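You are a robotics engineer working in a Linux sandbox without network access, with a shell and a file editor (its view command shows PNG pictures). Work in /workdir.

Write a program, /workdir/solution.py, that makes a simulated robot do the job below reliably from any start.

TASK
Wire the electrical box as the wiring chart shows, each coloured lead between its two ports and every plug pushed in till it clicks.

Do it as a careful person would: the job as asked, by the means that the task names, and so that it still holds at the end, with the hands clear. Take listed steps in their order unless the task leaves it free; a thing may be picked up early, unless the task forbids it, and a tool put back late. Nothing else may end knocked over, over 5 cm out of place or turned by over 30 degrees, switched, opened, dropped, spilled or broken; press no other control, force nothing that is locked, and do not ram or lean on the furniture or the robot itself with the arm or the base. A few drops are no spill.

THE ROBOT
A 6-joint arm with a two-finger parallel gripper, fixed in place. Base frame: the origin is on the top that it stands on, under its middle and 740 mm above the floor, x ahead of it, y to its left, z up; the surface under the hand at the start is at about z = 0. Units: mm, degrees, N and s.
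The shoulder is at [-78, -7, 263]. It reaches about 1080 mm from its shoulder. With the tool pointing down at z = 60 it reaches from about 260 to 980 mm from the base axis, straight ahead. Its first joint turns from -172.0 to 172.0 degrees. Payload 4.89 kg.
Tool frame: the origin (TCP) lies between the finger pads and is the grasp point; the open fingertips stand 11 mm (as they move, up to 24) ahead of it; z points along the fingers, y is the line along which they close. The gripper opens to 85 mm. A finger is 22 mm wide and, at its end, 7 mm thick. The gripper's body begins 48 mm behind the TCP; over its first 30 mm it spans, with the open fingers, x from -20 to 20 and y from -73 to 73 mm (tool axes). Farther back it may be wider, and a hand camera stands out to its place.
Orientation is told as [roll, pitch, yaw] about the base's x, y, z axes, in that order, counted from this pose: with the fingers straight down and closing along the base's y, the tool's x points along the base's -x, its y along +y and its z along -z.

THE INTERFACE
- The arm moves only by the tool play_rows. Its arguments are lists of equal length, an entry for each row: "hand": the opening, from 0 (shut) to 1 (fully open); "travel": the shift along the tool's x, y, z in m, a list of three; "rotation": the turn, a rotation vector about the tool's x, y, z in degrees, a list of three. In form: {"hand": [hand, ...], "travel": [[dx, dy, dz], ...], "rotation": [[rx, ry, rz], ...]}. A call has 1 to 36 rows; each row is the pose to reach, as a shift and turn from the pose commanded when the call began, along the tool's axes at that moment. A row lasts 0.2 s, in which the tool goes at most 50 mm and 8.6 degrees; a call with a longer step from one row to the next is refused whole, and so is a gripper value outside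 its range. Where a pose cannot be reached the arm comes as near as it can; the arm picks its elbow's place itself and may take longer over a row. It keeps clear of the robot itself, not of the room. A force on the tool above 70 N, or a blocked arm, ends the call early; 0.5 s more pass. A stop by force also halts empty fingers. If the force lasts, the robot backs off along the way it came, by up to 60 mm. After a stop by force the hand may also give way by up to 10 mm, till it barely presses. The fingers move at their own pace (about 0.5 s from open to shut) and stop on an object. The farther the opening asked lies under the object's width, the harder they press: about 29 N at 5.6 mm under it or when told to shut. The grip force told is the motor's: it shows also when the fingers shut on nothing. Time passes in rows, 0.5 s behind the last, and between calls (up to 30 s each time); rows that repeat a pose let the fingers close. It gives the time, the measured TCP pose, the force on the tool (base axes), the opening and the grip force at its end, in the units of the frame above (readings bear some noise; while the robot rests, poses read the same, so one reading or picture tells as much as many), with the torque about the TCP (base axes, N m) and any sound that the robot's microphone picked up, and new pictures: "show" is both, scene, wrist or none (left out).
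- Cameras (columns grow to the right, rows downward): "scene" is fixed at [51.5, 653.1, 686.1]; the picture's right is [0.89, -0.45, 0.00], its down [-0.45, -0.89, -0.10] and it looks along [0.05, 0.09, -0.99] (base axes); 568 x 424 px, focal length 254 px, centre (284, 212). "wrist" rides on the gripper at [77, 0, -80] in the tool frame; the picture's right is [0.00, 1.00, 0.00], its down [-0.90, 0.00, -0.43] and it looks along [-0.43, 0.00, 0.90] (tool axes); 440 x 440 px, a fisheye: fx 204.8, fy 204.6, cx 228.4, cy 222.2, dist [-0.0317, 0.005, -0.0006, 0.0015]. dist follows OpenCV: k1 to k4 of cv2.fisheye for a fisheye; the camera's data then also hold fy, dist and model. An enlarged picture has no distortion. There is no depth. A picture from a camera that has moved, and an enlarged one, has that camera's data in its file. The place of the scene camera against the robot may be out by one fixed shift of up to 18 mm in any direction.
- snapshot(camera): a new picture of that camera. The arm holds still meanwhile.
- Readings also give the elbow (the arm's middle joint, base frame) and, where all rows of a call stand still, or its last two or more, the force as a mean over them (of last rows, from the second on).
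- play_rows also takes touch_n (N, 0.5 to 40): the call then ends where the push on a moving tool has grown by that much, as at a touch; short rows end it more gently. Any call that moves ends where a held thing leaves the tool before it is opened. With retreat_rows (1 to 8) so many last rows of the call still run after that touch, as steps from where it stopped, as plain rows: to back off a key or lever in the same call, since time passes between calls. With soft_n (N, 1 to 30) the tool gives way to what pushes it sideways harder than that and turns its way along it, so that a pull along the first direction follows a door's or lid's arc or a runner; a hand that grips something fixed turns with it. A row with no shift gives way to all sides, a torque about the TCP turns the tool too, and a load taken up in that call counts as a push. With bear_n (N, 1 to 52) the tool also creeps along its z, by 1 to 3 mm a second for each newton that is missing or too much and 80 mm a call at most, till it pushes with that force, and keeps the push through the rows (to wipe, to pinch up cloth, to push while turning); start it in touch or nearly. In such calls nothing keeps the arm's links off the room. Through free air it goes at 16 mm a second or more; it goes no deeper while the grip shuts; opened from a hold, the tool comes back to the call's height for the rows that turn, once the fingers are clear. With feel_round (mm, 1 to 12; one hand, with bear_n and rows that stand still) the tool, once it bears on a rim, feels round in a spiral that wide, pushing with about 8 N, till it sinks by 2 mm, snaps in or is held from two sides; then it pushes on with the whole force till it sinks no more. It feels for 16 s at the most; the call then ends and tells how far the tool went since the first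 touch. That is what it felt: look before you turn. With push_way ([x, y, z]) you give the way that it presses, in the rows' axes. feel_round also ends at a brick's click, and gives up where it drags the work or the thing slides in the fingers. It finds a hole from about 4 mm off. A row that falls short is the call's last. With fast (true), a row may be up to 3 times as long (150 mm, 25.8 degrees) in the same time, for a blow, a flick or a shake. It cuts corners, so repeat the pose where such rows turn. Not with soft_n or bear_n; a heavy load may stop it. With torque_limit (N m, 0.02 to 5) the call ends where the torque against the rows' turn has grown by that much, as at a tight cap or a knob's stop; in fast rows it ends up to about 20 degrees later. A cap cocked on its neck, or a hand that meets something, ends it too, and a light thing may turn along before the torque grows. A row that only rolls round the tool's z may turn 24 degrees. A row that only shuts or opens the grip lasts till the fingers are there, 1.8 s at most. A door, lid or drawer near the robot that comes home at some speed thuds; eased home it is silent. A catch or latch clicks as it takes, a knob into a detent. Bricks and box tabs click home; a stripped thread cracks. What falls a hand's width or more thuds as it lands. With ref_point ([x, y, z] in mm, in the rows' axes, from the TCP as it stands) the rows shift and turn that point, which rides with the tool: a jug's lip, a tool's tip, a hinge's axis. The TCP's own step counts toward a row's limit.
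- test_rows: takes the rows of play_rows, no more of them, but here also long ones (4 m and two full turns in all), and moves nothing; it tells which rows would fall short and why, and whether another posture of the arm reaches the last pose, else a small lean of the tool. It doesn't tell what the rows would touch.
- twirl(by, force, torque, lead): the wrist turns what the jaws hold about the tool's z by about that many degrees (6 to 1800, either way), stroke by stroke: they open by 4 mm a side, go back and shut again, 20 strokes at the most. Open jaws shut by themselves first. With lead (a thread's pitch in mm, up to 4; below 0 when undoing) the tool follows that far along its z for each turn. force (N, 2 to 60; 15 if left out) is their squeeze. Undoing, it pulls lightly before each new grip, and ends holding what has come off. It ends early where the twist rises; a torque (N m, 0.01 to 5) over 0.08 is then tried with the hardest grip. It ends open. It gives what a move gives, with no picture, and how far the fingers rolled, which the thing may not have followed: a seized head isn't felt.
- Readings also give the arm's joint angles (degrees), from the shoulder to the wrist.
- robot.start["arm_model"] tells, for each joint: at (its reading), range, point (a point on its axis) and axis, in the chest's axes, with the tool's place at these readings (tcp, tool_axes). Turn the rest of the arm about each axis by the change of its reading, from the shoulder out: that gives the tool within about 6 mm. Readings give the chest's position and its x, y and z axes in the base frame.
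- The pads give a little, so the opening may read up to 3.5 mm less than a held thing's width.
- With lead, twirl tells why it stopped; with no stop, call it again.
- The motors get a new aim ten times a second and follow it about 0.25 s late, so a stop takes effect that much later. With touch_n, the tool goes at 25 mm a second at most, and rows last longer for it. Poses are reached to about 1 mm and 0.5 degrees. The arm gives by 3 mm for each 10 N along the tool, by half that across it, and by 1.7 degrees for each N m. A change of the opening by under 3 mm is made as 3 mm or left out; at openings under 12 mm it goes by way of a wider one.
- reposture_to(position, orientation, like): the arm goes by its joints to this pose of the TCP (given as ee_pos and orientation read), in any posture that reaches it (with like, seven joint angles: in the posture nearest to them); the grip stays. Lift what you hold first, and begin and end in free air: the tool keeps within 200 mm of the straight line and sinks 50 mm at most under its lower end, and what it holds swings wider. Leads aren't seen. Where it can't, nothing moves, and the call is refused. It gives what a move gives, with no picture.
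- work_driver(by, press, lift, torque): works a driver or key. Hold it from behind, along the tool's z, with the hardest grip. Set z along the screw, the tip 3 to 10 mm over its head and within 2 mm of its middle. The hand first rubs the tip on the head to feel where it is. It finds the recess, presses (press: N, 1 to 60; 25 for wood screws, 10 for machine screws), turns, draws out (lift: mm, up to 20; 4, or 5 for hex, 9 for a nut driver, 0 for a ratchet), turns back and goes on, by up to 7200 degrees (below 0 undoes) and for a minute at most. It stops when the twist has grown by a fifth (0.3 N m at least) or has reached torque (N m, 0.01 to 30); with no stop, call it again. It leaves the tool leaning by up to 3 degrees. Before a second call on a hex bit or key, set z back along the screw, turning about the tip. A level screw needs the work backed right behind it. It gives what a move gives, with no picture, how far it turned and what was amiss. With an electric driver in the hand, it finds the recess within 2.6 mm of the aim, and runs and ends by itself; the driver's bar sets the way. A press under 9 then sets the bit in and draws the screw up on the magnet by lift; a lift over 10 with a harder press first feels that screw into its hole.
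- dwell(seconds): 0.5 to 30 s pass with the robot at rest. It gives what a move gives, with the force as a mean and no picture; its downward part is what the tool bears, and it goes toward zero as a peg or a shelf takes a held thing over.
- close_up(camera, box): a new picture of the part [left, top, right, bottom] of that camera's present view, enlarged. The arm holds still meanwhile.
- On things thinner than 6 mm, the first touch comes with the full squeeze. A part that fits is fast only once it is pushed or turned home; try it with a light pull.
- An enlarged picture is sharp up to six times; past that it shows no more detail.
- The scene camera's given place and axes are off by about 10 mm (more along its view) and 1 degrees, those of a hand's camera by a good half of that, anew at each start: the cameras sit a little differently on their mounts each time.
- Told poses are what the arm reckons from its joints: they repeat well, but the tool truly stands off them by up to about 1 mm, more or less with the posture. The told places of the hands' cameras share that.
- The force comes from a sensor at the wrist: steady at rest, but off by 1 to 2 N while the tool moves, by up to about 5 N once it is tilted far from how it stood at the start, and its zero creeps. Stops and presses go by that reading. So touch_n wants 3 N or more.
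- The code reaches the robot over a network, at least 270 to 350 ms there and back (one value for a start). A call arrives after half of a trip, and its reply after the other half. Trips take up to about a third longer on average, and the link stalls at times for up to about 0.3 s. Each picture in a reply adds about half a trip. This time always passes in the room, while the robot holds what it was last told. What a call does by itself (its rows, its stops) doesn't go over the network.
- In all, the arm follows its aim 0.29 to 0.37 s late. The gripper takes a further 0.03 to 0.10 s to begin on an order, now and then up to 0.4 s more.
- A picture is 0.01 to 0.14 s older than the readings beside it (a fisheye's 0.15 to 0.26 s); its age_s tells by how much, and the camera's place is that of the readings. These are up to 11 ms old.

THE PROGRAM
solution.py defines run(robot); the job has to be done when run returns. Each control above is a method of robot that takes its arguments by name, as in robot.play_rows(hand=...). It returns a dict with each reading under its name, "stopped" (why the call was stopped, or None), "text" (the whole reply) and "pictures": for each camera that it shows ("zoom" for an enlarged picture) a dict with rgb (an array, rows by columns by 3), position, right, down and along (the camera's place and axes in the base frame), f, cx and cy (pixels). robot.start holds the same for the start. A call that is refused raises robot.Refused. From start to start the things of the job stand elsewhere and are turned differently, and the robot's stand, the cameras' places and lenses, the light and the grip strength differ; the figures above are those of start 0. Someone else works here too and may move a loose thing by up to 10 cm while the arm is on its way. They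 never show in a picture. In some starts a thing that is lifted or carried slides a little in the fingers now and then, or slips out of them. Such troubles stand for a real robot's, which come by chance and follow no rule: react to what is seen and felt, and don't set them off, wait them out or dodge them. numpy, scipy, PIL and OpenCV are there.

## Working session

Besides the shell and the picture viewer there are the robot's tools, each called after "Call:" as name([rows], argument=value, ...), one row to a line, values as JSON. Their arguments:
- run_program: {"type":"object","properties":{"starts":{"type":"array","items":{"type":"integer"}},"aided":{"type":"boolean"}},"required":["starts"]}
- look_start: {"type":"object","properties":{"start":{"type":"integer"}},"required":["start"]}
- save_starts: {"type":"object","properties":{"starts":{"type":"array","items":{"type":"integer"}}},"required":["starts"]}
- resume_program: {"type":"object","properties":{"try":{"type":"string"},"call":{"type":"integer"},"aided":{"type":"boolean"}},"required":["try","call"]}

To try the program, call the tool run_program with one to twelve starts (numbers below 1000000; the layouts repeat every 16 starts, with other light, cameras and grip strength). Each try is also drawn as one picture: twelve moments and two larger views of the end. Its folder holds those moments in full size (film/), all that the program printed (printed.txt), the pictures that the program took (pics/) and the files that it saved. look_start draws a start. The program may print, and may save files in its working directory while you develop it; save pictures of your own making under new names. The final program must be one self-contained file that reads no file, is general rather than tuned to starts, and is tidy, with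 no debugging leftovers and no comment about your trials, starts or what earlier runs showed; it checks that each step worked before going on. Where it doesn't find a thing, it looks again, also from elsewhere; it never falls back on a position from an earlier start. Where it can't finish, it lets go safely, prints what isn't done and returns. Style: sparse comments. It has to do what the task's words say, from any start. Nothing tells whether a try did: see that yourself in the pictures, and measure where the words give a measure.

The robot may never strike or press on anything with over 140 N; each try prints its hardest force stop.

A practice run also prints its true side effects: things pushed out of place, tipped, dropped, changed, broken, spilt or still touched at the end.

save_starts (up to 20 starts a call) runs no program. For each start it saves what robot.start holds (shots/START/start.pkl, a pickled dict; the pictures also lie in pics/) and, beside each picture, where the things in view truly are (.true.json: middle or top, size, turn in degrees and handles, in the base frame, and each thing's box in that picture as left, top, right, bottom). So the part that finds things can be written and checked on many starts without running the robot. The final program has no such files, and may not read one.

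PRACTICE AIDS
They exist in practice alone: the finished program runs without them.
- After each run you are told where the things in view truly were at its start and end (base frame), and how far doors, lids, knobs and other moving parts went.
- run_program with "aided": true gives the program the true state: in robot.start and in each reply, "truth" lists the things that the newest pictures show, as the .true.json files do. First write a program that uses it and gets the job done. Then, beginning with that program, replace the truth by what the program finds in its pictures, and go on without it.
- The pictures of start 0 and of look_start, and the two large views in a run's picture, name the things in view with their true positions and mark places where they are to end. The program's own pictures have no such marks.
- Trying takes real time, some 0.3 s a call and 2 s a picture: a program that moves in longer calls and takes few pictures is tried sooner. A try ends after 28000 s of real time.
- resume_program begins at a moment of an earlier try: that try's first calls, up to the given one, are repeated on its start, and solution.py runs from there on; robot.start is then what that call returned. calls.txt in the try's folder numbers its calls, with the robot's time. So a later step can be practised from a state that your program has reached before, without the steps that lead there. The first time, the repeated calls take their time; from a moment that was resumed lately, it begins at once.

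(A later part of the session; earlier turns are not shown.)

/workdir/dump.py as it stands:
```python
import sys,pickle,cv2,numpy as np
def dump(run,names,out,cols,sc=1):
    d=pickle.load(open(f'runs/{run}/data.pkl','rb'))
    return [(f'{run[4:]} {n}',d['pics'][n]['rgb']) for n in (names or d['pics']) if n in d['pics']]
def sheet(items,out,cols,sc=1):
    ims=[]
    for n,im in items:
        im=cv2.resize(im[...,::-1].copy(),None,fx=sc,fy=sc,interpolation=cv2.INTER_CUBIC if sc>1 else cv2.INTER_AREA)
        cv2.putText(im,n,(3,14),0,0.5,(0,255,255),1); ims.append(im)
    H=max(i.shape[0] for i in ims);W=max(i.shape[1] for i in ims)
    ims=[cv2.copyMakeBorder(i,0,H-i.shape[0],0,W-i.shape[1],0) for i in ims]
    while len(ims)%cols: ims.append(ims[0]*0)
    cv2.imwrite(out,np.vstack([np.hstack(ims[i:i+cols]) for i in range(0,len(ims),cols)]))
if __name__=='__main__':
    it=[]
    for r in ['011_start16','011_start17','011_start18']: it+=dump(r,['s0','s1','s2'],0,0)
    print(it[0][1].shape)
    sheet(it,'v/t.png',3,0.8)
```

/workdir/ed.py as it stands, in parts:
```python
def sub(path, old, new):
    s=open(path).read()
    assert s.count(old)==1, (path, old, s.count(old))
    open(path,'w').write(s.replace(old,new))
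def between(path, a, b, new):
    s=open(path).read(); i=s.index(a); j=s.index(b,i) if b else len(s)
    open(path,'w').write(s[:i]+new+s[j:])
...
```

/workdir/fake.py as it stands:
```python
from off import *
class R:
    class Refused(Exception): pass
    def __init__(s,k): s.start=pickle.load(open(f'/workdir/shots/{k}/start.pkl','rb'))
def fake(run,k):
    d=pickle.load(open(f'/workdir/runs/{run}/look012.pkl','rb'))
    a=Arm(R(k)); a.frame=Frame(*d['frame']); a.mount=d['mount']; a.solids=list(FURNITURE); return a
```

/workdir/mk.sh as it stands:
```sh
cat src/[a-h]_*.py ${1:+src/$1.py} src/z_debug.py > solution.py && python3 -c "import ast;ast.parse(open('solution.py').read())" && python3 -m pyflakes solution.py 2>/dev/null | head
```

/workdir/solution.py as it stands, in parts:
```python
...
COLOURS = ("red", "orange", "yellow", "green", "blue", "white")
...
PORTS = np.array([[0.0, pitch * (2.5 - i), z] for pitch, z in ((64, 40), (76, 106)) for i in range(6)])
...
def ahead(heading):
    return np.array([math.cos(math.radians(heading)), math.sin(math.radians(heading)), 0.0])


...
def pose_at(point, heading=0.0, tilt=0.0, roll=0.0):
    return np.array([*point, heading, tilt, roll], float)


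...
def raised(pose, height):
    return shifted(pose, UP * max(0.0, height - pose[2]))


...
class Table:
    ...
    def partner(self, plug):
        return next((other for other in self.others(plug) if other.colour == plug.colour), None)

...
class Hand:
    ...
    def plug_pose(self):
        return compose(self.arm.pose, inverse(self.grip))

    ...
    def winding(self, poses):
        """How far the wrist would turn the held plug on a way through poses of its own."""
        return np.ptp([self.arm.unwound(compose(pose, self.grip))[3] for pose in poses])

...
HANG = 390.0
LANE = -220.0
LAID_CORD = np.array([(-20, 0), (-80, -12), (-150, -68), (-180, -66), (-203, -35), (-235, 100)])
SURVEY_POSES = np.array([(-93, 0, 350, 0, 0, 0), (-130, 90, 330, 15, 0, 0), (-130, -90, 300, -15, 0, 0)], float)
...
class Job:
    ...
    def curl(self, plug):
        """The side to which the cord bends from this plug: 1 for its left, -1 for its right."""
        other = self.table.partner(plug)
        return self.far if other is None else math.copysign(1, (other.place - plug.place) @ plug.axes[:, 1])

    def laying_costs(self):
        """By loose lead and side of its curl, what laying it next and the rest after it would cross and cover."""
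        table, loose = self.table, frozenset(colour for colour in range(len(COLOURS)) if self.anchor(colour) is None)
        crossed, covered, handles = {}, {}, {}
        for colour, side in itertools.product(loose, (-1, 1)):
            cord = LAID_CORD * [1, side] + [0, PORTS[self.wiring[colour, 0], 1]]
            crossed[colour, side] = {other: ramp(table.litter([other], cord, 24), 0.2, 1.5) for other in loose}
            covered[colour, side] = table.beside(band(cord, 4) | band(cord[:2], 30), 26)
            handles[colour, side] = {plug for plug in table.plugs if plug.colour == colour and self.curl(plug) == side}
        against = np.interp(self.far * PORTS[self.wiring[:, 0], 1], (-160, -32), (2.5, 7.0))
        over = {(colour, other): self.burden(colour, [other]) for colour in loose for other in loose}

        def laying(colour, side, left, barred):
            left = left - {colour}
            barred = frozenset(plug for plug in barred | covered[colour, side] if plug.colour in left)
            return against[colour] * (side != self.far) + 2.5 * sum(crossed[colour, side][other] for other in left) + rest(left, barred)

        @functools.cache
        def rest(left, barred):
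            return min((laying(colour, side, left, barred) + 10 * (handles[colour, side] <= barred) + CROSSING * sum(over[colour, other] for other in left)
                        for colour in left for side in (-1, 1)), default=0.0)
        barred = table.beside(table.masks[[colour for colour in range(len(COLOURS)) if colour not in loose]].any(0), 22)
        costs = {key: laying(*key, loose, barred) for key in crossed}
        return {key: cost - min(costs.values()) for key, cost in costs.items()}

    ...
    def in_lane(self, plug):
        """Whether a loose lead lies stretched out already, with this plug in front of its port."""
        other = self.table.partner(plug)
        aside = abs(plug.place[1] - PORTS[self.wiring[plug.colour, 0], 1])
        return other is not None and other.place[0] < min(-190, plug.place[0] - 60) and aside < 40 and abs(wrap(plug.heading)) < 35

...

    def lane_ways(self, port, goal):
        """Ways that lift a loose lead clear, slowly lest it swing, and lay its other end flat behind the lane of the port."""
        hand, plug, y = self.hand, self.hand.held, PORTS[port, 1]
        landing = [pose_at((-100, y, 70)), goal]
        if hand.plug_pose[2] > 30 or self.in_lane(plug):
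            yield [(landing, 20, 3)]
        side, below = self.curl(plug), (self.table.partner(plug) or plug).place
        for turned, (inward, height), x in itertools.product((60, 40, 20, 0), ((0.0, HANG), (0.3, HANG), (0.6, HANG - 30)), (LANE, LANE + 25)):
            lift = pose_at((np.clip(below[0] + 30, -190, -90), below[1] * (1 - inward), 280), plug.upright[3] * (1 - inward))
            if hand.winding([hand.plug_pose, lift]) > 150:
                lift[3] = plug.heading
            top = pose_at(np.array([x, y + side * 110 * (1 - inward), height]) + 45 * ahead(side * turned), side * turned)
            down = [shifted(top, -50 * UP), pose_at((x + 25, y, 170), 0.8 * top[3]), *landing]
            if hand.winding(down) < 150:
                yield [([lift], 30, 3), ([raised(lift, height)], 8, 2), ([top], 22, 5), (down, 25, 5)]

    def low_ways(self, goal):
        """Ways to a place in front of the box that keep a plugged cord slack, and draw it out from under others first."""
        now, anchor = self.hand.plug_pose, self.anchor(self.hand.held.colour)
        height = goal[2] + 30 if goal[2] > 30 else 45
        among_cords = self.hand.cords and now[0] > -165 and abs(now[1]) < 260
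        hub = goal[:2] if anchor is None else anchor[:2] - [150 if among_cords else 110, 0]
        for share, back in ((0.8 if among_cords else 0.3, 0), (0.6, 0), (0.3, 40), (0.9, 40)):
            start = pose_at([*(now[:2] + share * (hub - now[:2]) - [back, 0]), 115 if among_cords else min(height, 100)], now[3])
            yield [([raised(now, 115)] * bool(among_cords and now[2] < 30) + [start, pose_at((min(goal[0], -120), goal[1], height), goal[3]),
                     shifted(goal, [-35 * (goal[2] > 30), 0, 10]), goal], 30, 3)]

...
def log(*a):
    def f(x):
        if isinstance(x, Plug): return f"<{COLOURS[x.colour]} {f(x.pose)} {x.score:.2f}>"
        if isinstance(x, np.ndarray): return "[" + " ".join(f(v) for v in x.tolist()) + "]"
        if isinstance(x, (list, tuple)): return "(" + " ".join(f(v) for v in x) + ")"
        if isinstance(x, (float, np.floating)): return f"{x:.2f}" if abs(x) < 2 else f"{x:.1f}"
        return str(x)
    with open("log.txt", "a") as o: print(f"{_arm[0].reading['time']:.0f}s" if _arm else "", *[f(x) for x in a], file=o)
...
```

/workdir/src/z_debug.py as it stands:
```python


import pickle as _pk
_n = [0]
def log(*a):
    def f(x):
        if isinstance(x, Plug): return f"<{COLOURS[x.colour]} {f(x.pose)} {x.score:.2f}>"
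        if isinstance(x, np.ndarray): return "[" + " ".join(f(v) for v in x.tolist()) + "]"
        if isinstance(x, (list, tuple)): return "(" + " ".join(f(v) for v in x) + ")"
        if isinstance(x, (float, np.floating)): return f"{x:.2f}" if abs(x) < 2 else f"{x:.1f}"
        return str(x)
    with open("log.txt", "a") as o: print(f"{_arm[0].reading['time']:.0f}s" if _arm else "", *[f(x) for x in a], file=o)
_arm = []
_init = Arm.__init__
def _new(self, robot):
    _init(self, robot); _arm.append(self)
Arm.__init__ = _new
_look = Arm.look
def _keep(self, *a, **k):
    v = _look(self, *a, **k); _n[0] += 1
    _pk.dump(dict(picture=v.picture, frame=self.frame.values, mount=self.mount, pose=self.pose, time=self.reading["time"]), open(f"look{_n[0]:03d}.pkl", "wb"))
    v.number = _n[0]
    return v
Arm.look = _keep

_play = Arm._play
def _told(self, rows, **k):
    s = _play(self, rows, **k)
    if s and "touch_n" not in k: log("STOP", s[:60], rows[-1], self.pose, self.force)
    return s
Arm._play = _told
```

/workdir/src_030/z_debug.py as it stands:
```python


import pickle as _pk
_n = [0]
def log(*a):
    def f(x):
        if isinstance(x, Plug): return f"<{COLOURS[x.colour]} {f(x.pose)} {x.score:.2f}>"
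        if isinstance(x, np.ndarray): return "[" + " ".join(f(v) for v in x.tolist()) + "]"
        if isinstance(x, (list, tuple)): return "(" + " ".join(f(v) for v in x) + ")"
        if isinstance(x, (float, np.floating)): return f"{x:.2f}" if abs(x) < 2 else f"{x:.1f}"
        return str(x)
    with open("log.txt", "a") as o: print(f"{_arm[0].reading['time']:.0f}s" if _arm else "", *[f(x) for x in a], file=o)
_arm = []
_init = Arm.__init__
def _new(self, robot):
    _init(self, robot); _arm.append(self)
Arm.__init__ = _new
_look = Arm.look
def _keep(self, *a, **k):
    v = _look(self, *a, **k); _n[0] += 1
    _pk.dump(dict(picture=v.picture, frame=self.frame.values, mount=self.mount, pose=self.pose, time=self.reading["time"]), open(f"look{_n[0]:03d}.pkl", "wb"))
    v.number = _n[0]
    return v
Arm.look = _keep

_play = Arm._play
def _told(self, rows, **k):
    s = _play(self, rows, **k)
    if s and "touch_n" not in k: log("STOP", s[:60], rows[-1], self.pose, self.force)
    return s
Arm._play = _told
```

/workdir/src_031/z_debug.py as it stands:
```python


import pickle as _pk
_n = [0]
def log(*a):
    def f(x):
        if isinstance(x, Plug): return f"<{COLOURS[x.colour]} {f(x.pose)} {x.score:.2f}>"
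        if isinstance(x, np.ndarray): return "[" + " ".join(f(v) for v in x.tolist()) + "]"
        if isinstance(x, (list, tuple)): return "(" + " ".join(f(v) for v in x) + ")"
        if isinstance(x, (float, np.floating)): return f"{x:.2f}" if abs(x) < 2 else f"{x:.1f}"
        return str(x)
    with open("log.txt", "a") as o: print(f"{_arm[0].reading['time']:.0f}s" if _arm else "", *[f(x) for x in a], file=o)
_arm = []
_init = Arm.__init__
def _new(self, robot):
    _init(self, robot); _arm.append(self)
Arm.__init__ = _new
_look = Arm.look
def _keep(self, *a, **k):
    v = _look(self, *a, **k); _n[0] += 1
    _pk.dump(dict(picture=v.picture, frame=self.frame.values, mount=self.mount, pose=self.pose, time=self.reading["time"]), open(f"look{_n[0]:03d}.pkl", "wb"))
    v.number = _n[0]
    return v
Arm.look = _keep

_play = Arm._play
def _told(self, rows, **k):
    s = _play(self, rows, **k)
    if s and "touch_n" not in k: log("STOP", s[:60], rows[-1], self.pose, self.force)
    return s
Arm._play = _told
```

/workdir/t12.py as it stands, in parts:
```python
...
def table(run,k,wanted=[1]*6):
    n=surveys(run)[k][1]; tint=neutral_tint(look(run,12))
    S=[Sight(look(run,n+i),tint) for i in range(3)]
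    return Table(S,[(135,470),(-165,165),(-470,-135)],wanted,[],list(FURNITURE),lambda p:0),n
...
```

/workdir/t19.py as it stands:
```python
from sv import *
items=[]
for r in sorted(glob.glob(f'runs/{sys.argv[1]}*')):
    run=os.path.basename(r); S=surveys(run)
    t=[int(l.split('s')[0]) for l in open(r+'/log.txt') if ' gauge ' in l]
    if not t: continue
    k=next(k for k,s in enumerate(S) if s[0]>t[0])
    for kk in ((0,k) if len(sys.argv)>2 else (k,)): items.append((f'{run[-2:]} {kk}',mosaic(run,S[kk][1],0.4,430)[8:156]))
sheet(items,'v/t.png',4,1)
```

```bash
cd /workdir && cat src/c_bench.py src/d_plugs.py src/e_chart.py
```

```text
# ---------------------------------------------------------------- finding the bench and the ports

def mat_frames(pictures):
    """Likely bench frames, best first, from the dark mat on the table and the blue wall behind it."""
    cell, n = 6.0, 220
    points = grid([-n * cell, -n * cell, 0], [cell, 0, 0], [0, cell, 0], 2 * n + 1, 2 * n + 1)
    layers = []
    for picture, mount in pictures:
        view = View(picture, Frame(), mount)
        rgb, seen = view.sample(points).astype(np.float32) + 4, view.sees(points)
        grey = seen & (rgb.min(2) > 0.67 * rgb.max(2)) & (rgb.max(2) > 45)
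        blue = seen & (rgb[..., 2] > 1.5 * rgb[..., 0])
        layers.append(np.dstack([np.log(rgb.mean(2)), grey, blue]).astype(np.float32))
    deep, wide = (int(round(half / cell)) for half in MAT_HALF)
    found = []
    for heading in np.arange(0, 180, 2.0):
        spin = cv2.getRotationMatrix2D((n, n), heading, 1)
        score, wall = 0, 0
        for layer in layers:
            light, grey, blue = np.moveaxis(cv2.warpAffine(layer, spin, layer.shape[:2]), 2, 0)
            wall = wall + blue
            for axis, half, span, weight in ((1, deep, (3, 2 * wide), 1.0), (0, wide, (2 * deep, 3), 0.6)):
                rise = np.roll(light, -2, axis) - np.roll(light, 2, axis)
                rise *= (np.roll(grey, -2, axis) > 0.9) & (np.roll(grey, 2, axis) > 0.9)
                for side in (1, -1):
                    edge = cv2.boxFilter(np.clip((side * rise - 0.15) / 0.25, 0, 1), -1, span)
                    score = score + weight * np.roll(edge, -side * half, axis)
        v, u = np.unravel_index(np.argmax(score), score.shape)
        band = wall[max(v - wide, 0):v + wide]
        facing = heading if band[:, u + 85:u + 130].sum() >= band[:, max(u - 130, 0):max(u - 85, 0)].sum() else heading - 180
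        found.append((score[v, u], turn([heading, 0, 0]) @ [(u - n) * cell, (v - n) * cell, 0], facing))
    _, middle, heading = max(found, key=lambda f: f[0])
    return [Frame(*(middle - MAT_MIDDLE * ahead(h)), wrap(h)) for h in (heading, heading + 180)]


def hole_response(view, middle, half_y, half_z, scale):
    """How much each place of the port face around a point looks like a dark hole in a light frame."""
    y, z = np.meshgrid(np.arange(-10 * scale, 10 * scale + 1), np.arange(-8 * scale, 8 * scale + 1))
    hole = np.clip(6.2 * scale - abs(y) + 0.5, 0, 1) * np.clip(4.2 * scale - abs(z) + 0.5, 0, 1)
    pattern = cv2.GaussianBlur((1 - hole).astype(np.float32), (0, 0), 0.4 * scale)
    points = grid(middle + [0, -half_y - 10, -half_z - 8], [0, 1 / scale, 0], [0, 0, 1 / scale],
                  2 * (half_y + 10) * scale + 1, 2 * (half_z + 8) * scale + 1)
    face = view.sample(points, view.rgb.astype(np.float32).mean(2))
    response = cv2.matchTemplate(face, pattern, cv2.TM_CCOEFF_NORMED)
    inner = points[8 * scale:-8 * scale, 10 * scale:-10 * scale]
    return response * view.sees(inner, 6), inner


def first_ports(view):
    """Matches the holes in a wide picture to the pattern of ports: {port: pixel}."""
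    response, points = hole_response(view, np.array([0, 0, 70.0]), 330, 110, 2)
    peaks = points[(response > 0.72) & (response == cv2.dilate(response, np.ones((21, 21))))][:80]
    holes, model = peaks[:, 1] + 1j * peaks[:, 2], PORTS[:, 1] + 1j * PORTS[:, 2]
    best, best_score = {}, 7.0
    for (a, b), (i, j) in itertools.product(itertools.permutations(holes, 2), ((0, 4), (1, 5), (1, 4), (7, 10))):
        scale = (b - a) / (model[j] - model[i])
        if not 0.75 < abs(scale) < 1.3 or abs(np.angle(scale)) > 0.25:
            continue
        gaps = np.abs((a + scale * (model - model[i]))[:, None] - holes)
        score = np.sum(np.clip(1.3 - gaps.min(1) / 8, 0, 1))
        if score > best_score:
            best_score = score
            best = {k: view.project(peaks[gaps[k].argmin()]) for k in range(12) if gaps[k].min() < 8}
    return best


def port_pixels(view, reach):
    """The exact pixel of each port that shows within reach (mm) of where it is expected."""
    found = {}
    for k in np.flatnonzero(view.sees(PORTS, 10)):
        response, points = hole_response(view, PORTS[k], reach, reach, 4)
        v, u = np.unravel_index(np.argmax(response), response.shape)
        if response[v, u] > 0.88 and 0 < v < response.shape[0] - 1 and 0 < u < response.shape[1] - 1:
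            fine = [0.5 * (a - c) / (a - 2 * b + c) for a, b, c in (response[v, u - 1:u + 2], response[v - 1:v + 2, u])]
            found[k] = view.project(points[v, u] + np.array([0, *fine]) / 4)
    return found


def adjust(sightings, frame, mount):
    """The bench frame and the camera's mount that best explain all sightings of the ports."""
    def residuals(values):
        errors = [View(picture, Frame(*values[:4]), values[4:]).project(PORTS[list(found)]) - list(found.values())
                  for picture, found in sightings if found]
        return np.concatenate([np.concatenate(errors).ravel(), values[2:3] / 3, values[4:7] / 30, values[7:] / 2])
    fit = least_squares(residuals, np.concatenate([frame.values, mount]), loss="soft_l1", f_scale=0.5)
    return Frame(*fit.x[:4]), fit.x[4:], float(np.sqrt(np.mean(fit.fun ** 2)))


FURNITURE = (Block((0, -248, 0), (75, 248, 168)), Block((75, -230, 0), (150, 230, 120)),
             Block((345, -900, 0), (400, 900, 1000)))
CHART_ROOM = Block((-110, -260, -300), (230, 235, 3), (20, -480, 95, -5, 58, 0))
CALIBRATION_POSES = ((-170, 0, 200, 0, 35, 0), (-110, 90, 140, 0, 45, 0), (-110, 50, 150, -35, 35, 0),
                     (-110, 0, 230, 0, 5, 0), (-110, -60, 150, 35, 35, 0), (-110, -90, 140, 0, 45, 0),
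                     (-90, 0, 110, 0, 35, 0))


def find_box(arm):
    """Finds the box from afar, then looks at its ports from several sides to calibrate the camera."""
    pictures = [(picture, None) for picture in arm.robot.start["pictures"].values()]
    for attempt in range(3):
        for frame in mat_frames(pictures):
            arm.frame = frame
            high = pose_at([-200, (0, 120, -120)[attempt], 350], 0, 10)
            if arm.follow([raised(arm.pose, 360), high], opening=FULL_OPEN, rest=1):
                continue
            view = arm.look(PORTS, 30)
            sightings = [(view.picture, first_ports(view))]
            if sightings[0][1]:
                arm.frame, arm.mount, _ = adjust(sightings, arm.frame, arm.mount)
                arm.solids = [*FURNITURE, CHART_ROOM]
                if calibrate(arm, sightings):
                    return
            pictures = pictures[-2:] + [(arm.snapshot().picture, None)]
        pictures.append((arm.robot.snapshot(camera="scene")["pictures"]["scene"], None))
    raise Trouble("the box was not found")


def calibrate(arm, sightings):
    for pose in np.array(CALIBRATION_POSES, float):
        if arm.clearance(arm.line(arm.pose, [pose], 15.0), FULL_OPEN, True) < 20 or arm.follow([pose], rest=2):
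            continue
        facing = pose[1] - pose[0] * math.tan(math.radians(pose[3]))
        view = arm.look(PORTS[np.abs(PORTS[:, 1] - facing) < min(200, 40 + 0.8 * pose[2])], 10)
        sightings.append((view.picture, port_pixels(view, 12)))
        arm.frame, arm.mount, _ = adjust(sightings, arm.frame, arm.mount)
    sightings = [(picture, port_pixels(View(picture, arm.frame, arm.mount), 3)) for picture, _ in sightings]
    if sum(len(found) >= 4 for _, found in sightings) < 4:
        return False
    arm.frame, arm.mount, error = adjust(sightings, arm.frame, arm.mount)
    log("CAL", arm.frame.values, arm.mount, error)
    return error < 0.8


# ---------------------------------------------------------------- seeing plugs

CORNERS = np.array(list(itertools.product((-1, 1), repeat=3)), float)
RING = np.array([[0, math.cos(a), math.sin(a)] for a in np.arange(12) * math.pi / 6])
PARTS = {"body": np.concatenate([CORNERS * (BODY - 1.5 * (1 - np.eye(3)[i])) for i in range(3)]),
         "nose": CORNERS * NOSE + [BODY[0] + NOSE[0], 0, 0],
         "cone": np.concatenate([RING * 3.75 + [-BODY[0], 0, 0], RING * 2.9 + [-BODY[0] - 6.7, 0, 0]])}
GROUND = grid([TABLE_EDGE + 8, -440, 0], [6, 0, 0], [0, 6, 0], 55, 148).reshape(-1, 3)
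TABLE_GAIN = 0.38
CELL = 1.5
HEADINGS = np.arange(-180.0, 180.0, 10.0)


def on_mat(points, margin=0.0):
    return (np.abs(points[..., 0] - MAT_MIDDLE) < MAT_HALF[0] + margin) & (np.abs(points[..., 1]) < MAT_HALF[1] + margin)


def opponents(rgb):
    r, g, b = np.moveaxis(np.log(rgb + 12.0), -1, 0)
    return (r - (g + b) / 2) + 0.866j * (g - b)


def neutral_tint(view):
    """The camera's colour cast, from the bluish mat."""
    points = GROUND[view.sees(GROUND) & on_mat(GROUND)]
    return opponents(np.median(view.sample(points), 0)) + 0.018 + 0.01j


class Sight:
    """A view taken apart into brightness and the colours of the leads."""

    def __init__(self, view, tint):
        self.view = view
        rgb = cv2.GaussianBlur(view.rgb.astype(np.float32), (0, 0), 0.6)
        colour = opponents(rgb) - tint
        off_hue = np.abs(wrap(np.angle(colour, deg=True)[..., None] - HUES))
        self.chroma = np.abs(colour).astype(np.float32)
        self.kind = np.where(off_hue.min(2) < 30, off_hue.argmin(2), -1)
        self.light = np.log(rgb.max(2) + 12)
        ground = GROUND[view.sees(GROUND)]
        levels = view.sample(ground, self.light) - TABLE_GAIN * ~on_mat(ground) if len(ground) > 20 else self.light
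        self.mat_light = float(np.median(levels))

    def mask(self, colour):
        if colour == WHITE:
            return ramp(self.chroma, 0.16, 0.09) * ramp(self.light - self.mat_light, 0.1, 0.28)
        return ramp(self.chroma, 0.07, 0.15) * (self.kind == colour)

    def leads(self, points, hidden=()):
        """For each colour, how surely a lead shows at the points; white is told only from the dark mat."""
        shown = np.ones(self.light.shape, np.float32)
        for plug in hidden:
            plug.paint(self.view, shown, 0, 3)
        masks = np.array([self.view.sample(points, self.mask(colour) * shown) for colour in range(len(COLOURS))])
        masks[WHITE] *= on_mat(points, -6)
        return masks * self.view.sees(points)

    def cores(self, points):
        """False on a map's cells where colour has only bled from a lead nearby."""
        chroma = self.view.sample(points, self.chroma)
        return (chroma > 0.6 * cv2.dilate(chroma, np.ones((9, 9)))) | (self.view.sample(points, self.mask(WHITE)) > 0.5)

    def tone(self, colour):
        """Falls at the outline of a plug of this colour."""
        if colour == WHITE:
            return self.light - 1.5 * np.clip(self.chroma - 0.08, 0, 0.3)
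        return np.sqrt(self.chroma * (self.kind == colour) + np.float32(0.1))


class Plug:
    def __init__(self, colour, pose, score=0.0):
        self.colour, self.pose, self.score = colour, np.array(pose, float), score
        self.place, self.heading, self.axes = self.pose[:3], self.pose[3], turn(self.pose[3:])
        roll = wrap(2 * self.pose[5]) / 2
        self.on_side = abs(roll) > 65
        self.half_width, self.half_height = BODY[[2, 1]] if self.on_side else BODY[1:]
        askew = roll - math.copysign(90, roll) * self.on_side
        propped = self.place[2] > self.half_height + 1.8 or abs(self.pose[4]) > 5
        height = max(self.place[2], self.half_height + BODY[0] * abs(self.axes[2, 0])) if propped else self.half_height
        lean = np.interp(abs(askew), (12, 12.1, 20, 44, 60), (0, 12, 20, 20, 34))
        self.upright = pose_at([*self.place[:2], height], wrap(self.heading), self.pose[4] * propped, math.copysign(lean, askew))

    def points(self, local):
        return self.place + np.asarray(local, float) @ self.axes.T

    def hull(self, view, part="body"):
        return cv2.convexHull(view.project(self.points(PARTS[part])).astype(np.float32))

    def paint(self, view, image, value, grow=0):
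        for part in PARTS:
            hull = self.hull(view, part).round().astype(np.int32)
            cv2.fillConvexPoly(image, hull, value)
            cv2.polylines(image, [hull], True, value, 2 * grow + 1)

    def outline(self, view):
        """Points of the plug on its visible outline, their outward normals in the picture, and which are dark."""
        camera = (view.place - self.place) @ self.axes
        hulls = {part: self.hull(view, part) for part in PARTS}
        in_front = {"nose": camera[0] > BODY[0], "cone": camera[0] < -BODY[0]}
        hiders = {"body": [part for part in in_front if in_front[part]],
                  "nose": [] if in_front["nose"] else ["body"], "cone": [] if in_front["cone"] else ["body"]}
        points, normals, dark = [], [], []
        for part, corners in PARTS.items():
            uv = view.project(self.points(corners))
            ring = cv2.convexHull(uv.astype(np.float32), returnPoints=False)[:, 0]
            lengths = np.linalg.norm(uv[np.roll(ring, -1)] - uv[ring], axis=1)
            ends = np.cumsum(lengths)
            for at in (np.arange(count := 48 if part == "body" else 14) + 0.5) / count * ends[-1]:
                k = int(np.searchsorted(ends, at))
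                a, b, share = ring[k], ring[(k + 1) % len(ring)], 1 - (ends[k] - at) / lengths[k]
                pixel, (du, dv) = uv[a] + share * (uv[b] - uv[a]), (uv[b] - uv[a]) / lengths[k]
                if all(cv2.pointPolygonTest(hulls[other], tuple(pixel), False) < 0 for other in hiders[part]):
                    points.append(corners[a] + share * (corners[b] - corners[a]))
                    normals.append(np.array([dv, -du]) * np.sign(np.dot([dv, -du], pixel - uv.mean(0))))
                    dark.append(part != "body")
        return np.array(points), np.array(normals), np.array(dark)


def outline_scorer(plug, sight, blur):
    """A function that rates poses near the plug's by the contrast along the outline, blurred over so many mm."""
    view = sight.view
    points, normals, dark = plug.outline(view)
    across = np.linalg.norm(np.ptp(view.project(plug.place + view.axes[:, :2].T * [[0.7], [-0.7]]), axis=0)) / 1.4
    reach = max(blur * across, 0.9)
    layers = cv2.GaussianBlur(np.dstack([sight.tone(plug.colour), -sight.light]), (0, 0), 0.5 * reach)
    layer = dark.astype(int)
    either_way = 0.6 if plug.colour == WHITE else 0.0

    def score(poses):
        uv = view.project(poses[:, None, :3] + points @ turn(poses[:, 3:]).transpose(0, 2, 1))
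        drop = (pixels(layers, uv - reach * normals) - pixels(layers, uv + reach * normals))[:, np.arange(len(layer)), layer]
        drop = np.maximum(drop, -either_way * drop * ~dark)
        return np.mean(drop / (drop + np.where(dark, 0.35, 0.2)), 1)
    return score


def strain(poses, likely, freedom):
    return 0.012 * np.log1p(np.sum(((poses - likely) / freedom) ** 2, -1))


def fit_plug(plug, sights, spread, blurs=(1.6, 0.8, 0.4), rest=None):
    """Moves a plug till its outline fits the pictures; rest draws it to a pose that it is likely to have."""
    noise = np.random.default_rng(0)
    spread = np.array(spread, float)
    step = np.diag(spread)
    for blur in blurs:
        scorers = [outline_scorer(plug, sight, blur) for sight in sights]
        pose = plug.pose
        for _ in range(5):
            moves = noise.standard_normal((110, 6)) @ step
            moves[0] = 0
            poses = pose + np.concatenate([moves[:, :3] @ turn([plug.heading, 0, 0]).T, moves[:, 3:]], 1)
            scores = np.mean([scorer(poses) for scorer in scorers], 0)
            best = np.argsort((0 if rest is None else strain(poses, *rest)) - scores)[:16]
            pose = poses[best[:8]].mean(0)
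            values, vectors = np.linalg.eigh(0.7 * moves[best].T @ moves[best] / len(best) + 0.2 * step.T @ step)
            step = (vectors * np.sqrt(np.maximum(values, 0))).T
        plug = Plug(plug.colour, pose, float(np.mean([scorer(pose[None]) for scorer in scorers])))
        step = np.linalg.qr(np.concatenate([step, np.diag(0.12 * blur * spread)]))[1]
    return plug


@functools.cache
def plug_kernels():
    """For each heading, the kernels that pick out a plug's body, its surroundings, and its dark ends."""
    offsets = grid([-36, -36, 0], [CELL, 0, 0], [0, CELL, 0], 49, 49).reshape(-1, 3)
    x, y, _ = np.moveaxis(offsets @ turn([[heading, 0, 0] for heading in HEADINGS]), -1, 0)

    def zone(at_x, half_x, at_y, half_y):
        weights = ramp(half_x - np.abs(x - at_x), -0.7, 0.7) * ramp(half_y - np.abs(np.abs(y) - at_y), -0.7, 0.7)
        return (weights / weights.sum(1, keepdims=True)).astype(np.float32).T
    nose, cord = zone(22, 4, 0, 5), zone(-29, 4, 0, 1.8)
    ends = 0.5 * zone(-20, 2.5, 0, 2.5) + 0.25 * nose - 0.25 * cord - 0.3 * zone(-22, 4, 8, 3) - 0.2 * zone(23, 4, 12, 3)
    return zone(0, 15, 0, 7), 0.15 * cord - 0.2 * nose - 0.2 * zone(0, 14, 14, 3), ends


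def find_plugs(sight, colour, low, high, seated, solids):
    """The loose plugs of a colour that lie between two corners on the table, best first."""
    view, low = sight.view, np.array(low, float) - 36
    points = grid([*low, 11], [CELL, 0, 0], [0, CELL, 0], *((np.array(high) + 36 - low) / CELL).astype(int))
    free = np.ones(sight.light.shape, np.float32)
    for plug in seated:
        plug.paint(view, free, 0, 2)
    valid = view.sees(points) * view.sample(points, free) * np.all([solid.distance(points - [8, 0, 0]) > 0 for solid in solids], 0)
    body = (view.sample(points, sight.mask(colour)) * valid).astype(np.float32)
    hollows = cv2.morphologyEx(view.sample(points, sight.light), cv2.MORPH_BLACKHAT, np.ones((11, 11)))
    dark = (ramp(hollows, 0.1, 0.55) * valid).astype(np.float32)
    likely = (cv2.blur(body, (9, 9)) > 0.55) & (cv2.dilate(dark, np.ones((33, 33))) > 0.3)
    v, u = np.nonzero(likely[24:-24, 24:-24])
    if not len(v):
        return []
    body, dark = (sliding_window_view(layer, (49, 49))[v, u].reshape(len(v), -1) for layer in (body, dark))
    inner, around, ends = plug_kernels()
    match = (body @ inner) ** 2 * (0.45 + body @ around + dark @ ends)
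    places, found = points[v + 24, u + 24] - 4 * UP, []
    while match.max() > 0.45 and len(found) < 8:
        k, first = np.unravel_index(match.argmax(), match.shape)
        gaps = np.linalg.norm(places - places[k], axis=1)
        for way in (first, (first + len(HEADINGS) // 2) % len(HEADINGS)):
            plug = fit_plug(Plug(colour, pose_at(places[k], HEADINGS[way])), [sight], (2.5, 2.5, 0, 6, 0, 0), (1.6, 0.8))
            plug.score += 0.5 * match[gaps < 4, way].max()
            found.append(plug)
        match[gaps < 14] = 0
    return distinct(found)


def distinct(plugs):
    """Leaves out the plugs that claim a part of a better one."""
    spine = [[x, 0, 0] for x in (-20, -8, 0, 8, 21)]
    kept = []
    for plug in sorted(plugs, key=lambda p: -p.score):
        if all(np.linalg.norm(plug.points(spine)[:, None] - other.points(spine), axis=2).min() > 7.5 for other in kept):
            kept.append(plug)
    return kept


def settle_plug(plug, sights):
    """The exact pose of a plug on the table: flat, on its side, or propped up and twisted by a cord."""
    fits = []
    for roll, height, freedom in ((0, BODY[2], 1), (90, BODY[1], 1), (30, 13, 2.5), (-30, 13, 2.5), (65, 13, 2.5), (-65, 13, 2.5)):
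        start = pose_at([*plug.place[:2], height], plug.heading, 8 * (1 - freedom), roll)
        rest = start, np.array([1e3, 1e3, 1.0, 1e3, 3.0, 5.0]) * freedom ** 2
        fit = fit_plug(Plug(plug.colour, start), sights, (2, 2, 0, 4, 0, 0), (1.6, 0.7))
        fit = fit_plug(fit, sights, (1.5, 1, 1.5 * freedom, 2, 4 * freedom, 6 * freedom), (1.2, 0.6, 0.35), rest)
        fits.append((fit.score - 0.015 * (freedom - 1), fit))
    return max(fits, key=lambda pair: pair[0])[1]


# ---------------------------------------------------------------- the chart

CHART = np.array([95.0, -480.0, 95.0, -8.0, 58.0, 0.0])
CHART_MARKS = np.array([[up, pitch * (2.5 - i), 0] for pitch, up in ((55.0, 0), (66.0, 123)) for i in range(6)])
CHART_POSES = ((-130, -220, 330, -35, 55, 0), (-160, -150, 340, -40, 55, 0), (-150, -280, 230, -25, 60, 0),
               (-200, -60, 330, -50, 50, 0), (-60, -200, 380, -60, 50, 0))


def chart_pose(sight):
    """Finds the sheet beside the box by its dark strip of port numbers and the coloured ends of its lines."""
    edges = [((x, y), (step, 0)) for x, step in ((7, 1), (-37, -1)) for y in np.arange(-165, 166, 55)]
    edges += [((x, 172 * side), (0, side)) for x in (-4, -15, -26) for side in (-1, 1)]
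    points, normals = (np.pad(part, ((0, 0), (0, 1))) for part in np.array(edges, float).transpose(1, 0, 2))
    painted = cv2.GaussianBlur(ramp(sight.chroma, 0.07, 0.15), (0, 0), 2.5)
    pose = CHART
    for spans, counts, reach in (((126, 84, 16), (43, 29, 17), 6.0), ((8, 8, 2), (9, 9, 9), 2.5)):
        moves = np.array(list(itertools.product(*(np.linspace(-s, s, n) for s, n in zip(spans, counts)))))
        poses = pose + np.pad(np.insert(moves, 2, 0, 1), ((0, 0), (0, 2)))

        def sample(local, image):
            return sight.view.sample(poses[:, None, :3] + local @ turn(poses[:, 3:]).transpose(0, 2, 1), image)
        strip = np.tanh((sample(points + reach * normals, sight.light) - sample(points - reach * normals, sight.light)) / 0.5)
        marks = sample(CHART_MARKS, painted) - sample(CHART_MARKS + [16, 0, 0] * np.sign(CHART_MARKS[:, :1] - 60), painted)
        pose = poses[(np.clip(strip, 0, 1).mean(1) + marks.mean(1)).argmax()]
    return pose


def chart_wiring(sight, pose):
    """The lower and upper port of each colour, or None where more than one end in a row is unclear."""
    patch = grid([-4, -4, 0], [2, 0, 0], [0, 2, 0], 5, 5).reshape(-1, 3)
    points = pose[:3] + (CHART_MARKS[:, None] + patch) @ turn(pose[3:]).T
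    light = sight.view.sample(points, sight.light)
    shares = np.array([sight.view.sample(points, sight.mask(colour)) for colour in range(WHITE)])
    white = (1 - shares.sum(0)) * (light > np.median(light) - 0.2)
    shares = (np.concatenate([shares, [white]]) * sight.view.sees(points)).mean(2)
    wiring = np.stack([linear_sum_assignment(-shares[:, row:row + 6])[1] + row for row in (0, 6)], 1)
    one_white = np.sort(shares[WHITE].reshape(2, 6))[:, -2].max() < 0.3
    return wiring if one_white and np.sort(np.take_along_axis(shares, wiring, 1), 0)[1].min() > 0.6 else None


def read_chart(arm, tint):
    corners = CHART[:3] + np.array([[x, y, 0] for x in (-110, 190) for y in (-250, 250)]) @ turn(CHART[3:]).T
    for pose in np.array(CHART_POSES, float):
        if arm.travel(pose, FULL_OPEN):
            sight = Sight(arm.look(corners), tint)
            place = chart_pose(sight)
            wiring = chart_wiring(sight, place)
            if wiring is not None:
                arm.solids = [*FURNITURE, Block((-108, -222, -200), (212, 220, 3), place)]
                return wiring
    raise Trouble("the chart could not be read")
```

```bash
cd /workdir && grep -H MODE runs/033*/log.txt; python3 t19.py 033; cat sv.py; cat t12.py
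```

```text
runs/033_start16/log.txt:34s MODE 2 1.00
runs/033_start17/log.txt:37s MODE 3 -1.00
runs/033_start18/log.txt:37s MODE 2 1.00
runs/033_start19/log.txt:36s MODE 2 1.00
runs/033_start20/log.txt:37s MODE 2 -1.00
runs/033_start21/log.txt:37s MODE 2 1.00
runs/033_start23/log.txt:34s MODE 2 1.00
runs/033_start24/log.txt:34s MODE 3 1.00
runs/033_start25/log.txt:35s MODE 2 1.00
runs/033_start26/log.txt:36s MODE 2 1.00
runs/033_start27/log.txt:38s MODE 1 1.00
runs/033_start95/log.txt:37s MODE 1 -1.00
"""python3 sv.py run first count  -> rectified survey maps"""
from off import *
from dump import sheet
import re,sys
def surveys(run):
    out=[]
    for l in open(glob.glob(f'/workdir/runs/{run}*')[0]+'/log.txt'):
        m=re.match(r'(\d+)s survey (\d+)',l)
        if m: out.append((int(m[1]),int(m[2])))
    return out
def mosaic(run,n,sc=0.6,ylim=440):
    P=grid([40,ylim,3],[0,-1/sc,0],[-1/sc,0,0],int(2*ylim*sc),int(440*sc))
    im=np.zeros(P.shape,np.uint8)
    for k in (0,2,1):
        v=look(run,n+k); s=v.sees(P)
        if k==1: s&=np.abs(P[...,1])<165
        im[s]=v.sample(P)[s]
    return im
if __name__=='__main__':
    run=sys.argv[1]; S=surveys(run)
    idx=eval(sys.argv[2]) if len(sys.argv)>2 else range(len(S))
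    sc=float(sys.argv[3]) if len(sys.argv)>3 else 0.5
    sheet([(f'{k}: {S[k][0]}s',mosaic(run,S[k][1],sc)) for k in idx if k<len(S)],'v/t.png',int(1400/(880*sc)),1)
from fake import *
from sv import surveys,mosaic
from dump import sheet
import sys
def table(run,k,wanted=[1]*6):
    n=surveys(run)[k][1]; tint=neutral_tint(look(run,12))
    S=[Sight(look(run,n+i),tint) for i in range(3)]
    return Table(S,[(135,470),(-165,165),(-470,-135)],wanted,[],list(FURNITURE),lambda p:0),n
W=np.array([1,6,4,11,0,8,5,9,3,7,2,10]).reshape(6,2)
if __name__=='__main__':
  items=[]
  for run,k,c,anch in (('021_start16',7,2,1),('022_start19',23,1,1),('022_start19',5,5,0),('022_start19',12,4,0)):
    T,n=table(run,k); a=PORTS[W[c][0]]+[-40,0,0] if anch else None
    H=T.cord_holds(c,a); im=mosaic(run,n,0.8)
    print(run,k,len(H),[(h[0][:2].round().tolist(),round(h[1]),round(h[2])) for h in H[:3]])
    for i,(p,h,l) in enumerate(H[:10]):
        q=lambda p:(int((440-p[1])*0.8),int((40-p[0])*0.8))
        cv2.arrowedLine(im,q(p),q(p+20*ahead(h)),(255,0,255) if i else (0,0,0),1)
    items.append((run,im))
  sheet(items,'v/t.png',2,1)
```

View /workdir/v/t.png

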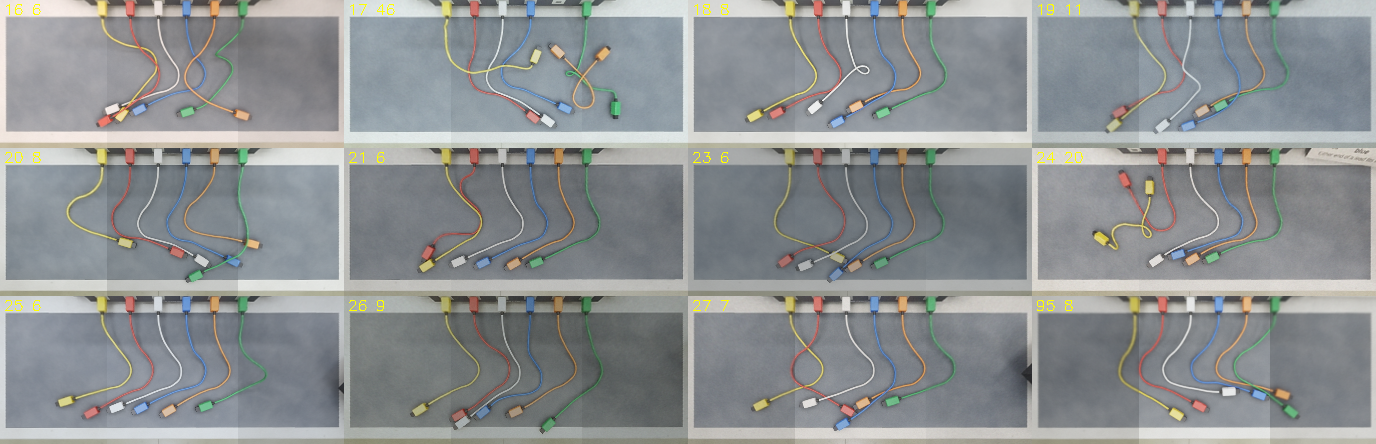

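```bash
cd /workdir && cp -r src src_032 && cat ed.py && cat > /tmp/e.py <<'EOF'
from ed import *
between(G, "    def lane_ways(self, port, goal):", "    def low_ways(self, goal):", '''    def lane_ways(self, port, goal):
        """Ways that lift a loose lead clear, slowly lest it swing, and lay its other end flat behind the lane of the port."""
        hand, plug, y = self.hand, self.hand.held, PORTS[port, 1]
        if hand.plug_pose[2] > 30 or self.in_lane(plug):
            yield [([pose_at((-100, y, 70)), goal], 20, 3)]
        side, below = self.side(plug), (self.table.partner(plug) or plug).place
        for aside, (inward, height), turned in itertools.product((130, 90, 50), ((0.0, HANG), (0.3, HANG), (0.6, HANG - 30)), (0, 25, 45)):
            lift = pose_at((np.clip(below[0] + 30, -190, -90), below[1] * (1 - inward), 280), plug.upright[3] * (1 - inward))
            if hand.winding([hand.plug_pose, lift]) > 150:
                lift[3] = plug.heading
            top = pose_at([LANE - 45, y + side * aside, height] + 45 * ahead(side * turned), side * turned)
            down = [pose_at((*top[:2], 320), top[3])]
            down += [pose_at((x, y + side * across, z), side * (heading + share * turned)) for x, across, z, heading, share in SWEEP] + [goal]
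            if hand.winding(down) < 150:
                yield [([lift], 30, 3), ([raised(lift, height)], 8, 2), ([top], 22, 5), (down, 25, 5)]

''')
sub(G, "LANE = -220.0\n", "LANE = -222.0\nSWEEP = ((-155, -20, 230, -15, 1.0), (-118, -80, 165, -25, 0.8), (-100, -25, 70, -10, 0.2))\n")
sub(G, "LAID_CORD = np.array([(-20, 0), (-80, -12), (-150, -68), (-180, -66), (-203, -35), (-235, 100)])", "LAID_CORD = np.array([(-20, 0), (-85, -6), (-150, -45), (-195, -40), (-228, 15), (-268, 122)])")
sub(G, "    def laying_costs(self):", '''    def side(self, plug):
        return self.curl(plug)

    def laying_costs(self):''')
EOF
PYTHONPATH=. python3 /tmp/e.py && cat > src/x_lay.py <<'EOF'


def _due(self):
    return {c: p for c, p in _due0(self).items() if p < 6}


_due0 = Job.due
Job.due = _due
Job.gauge = lambda self: log("gauge", 0) or {}
_curl = Job.curl
Job.curl = lambda self, plug: -_curl(self, plug)
def _side(self, plug):
    log("CURL", COLOURS[plug.colour], _curl(self, plug) * self.far)
    return self.far
Job.side = _side
EOF
sh mk.sh x_lay && python3 -c "import ast;ast.parse(open('solution.py').read())"
```

```text
def sub(path, old, new):
    s=open(path).read()
    assert s.count(old)==1, (path, old, s.count(old))
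    open(path,'w').write(s.replace(old,new))
def between(path, a, b, new):
    s=open(path).read(); i=s.index(a); j=s.index(b,i) if b else len(s)
    open(path,'w').write(s[:i]+new+s[j:])
A,B,C,D,E,F,G=['/workdir/src/'+n+'.py' for n in 'a_base b_arm c_bench d_plugs e_chart f_table g_job'.split()]
```

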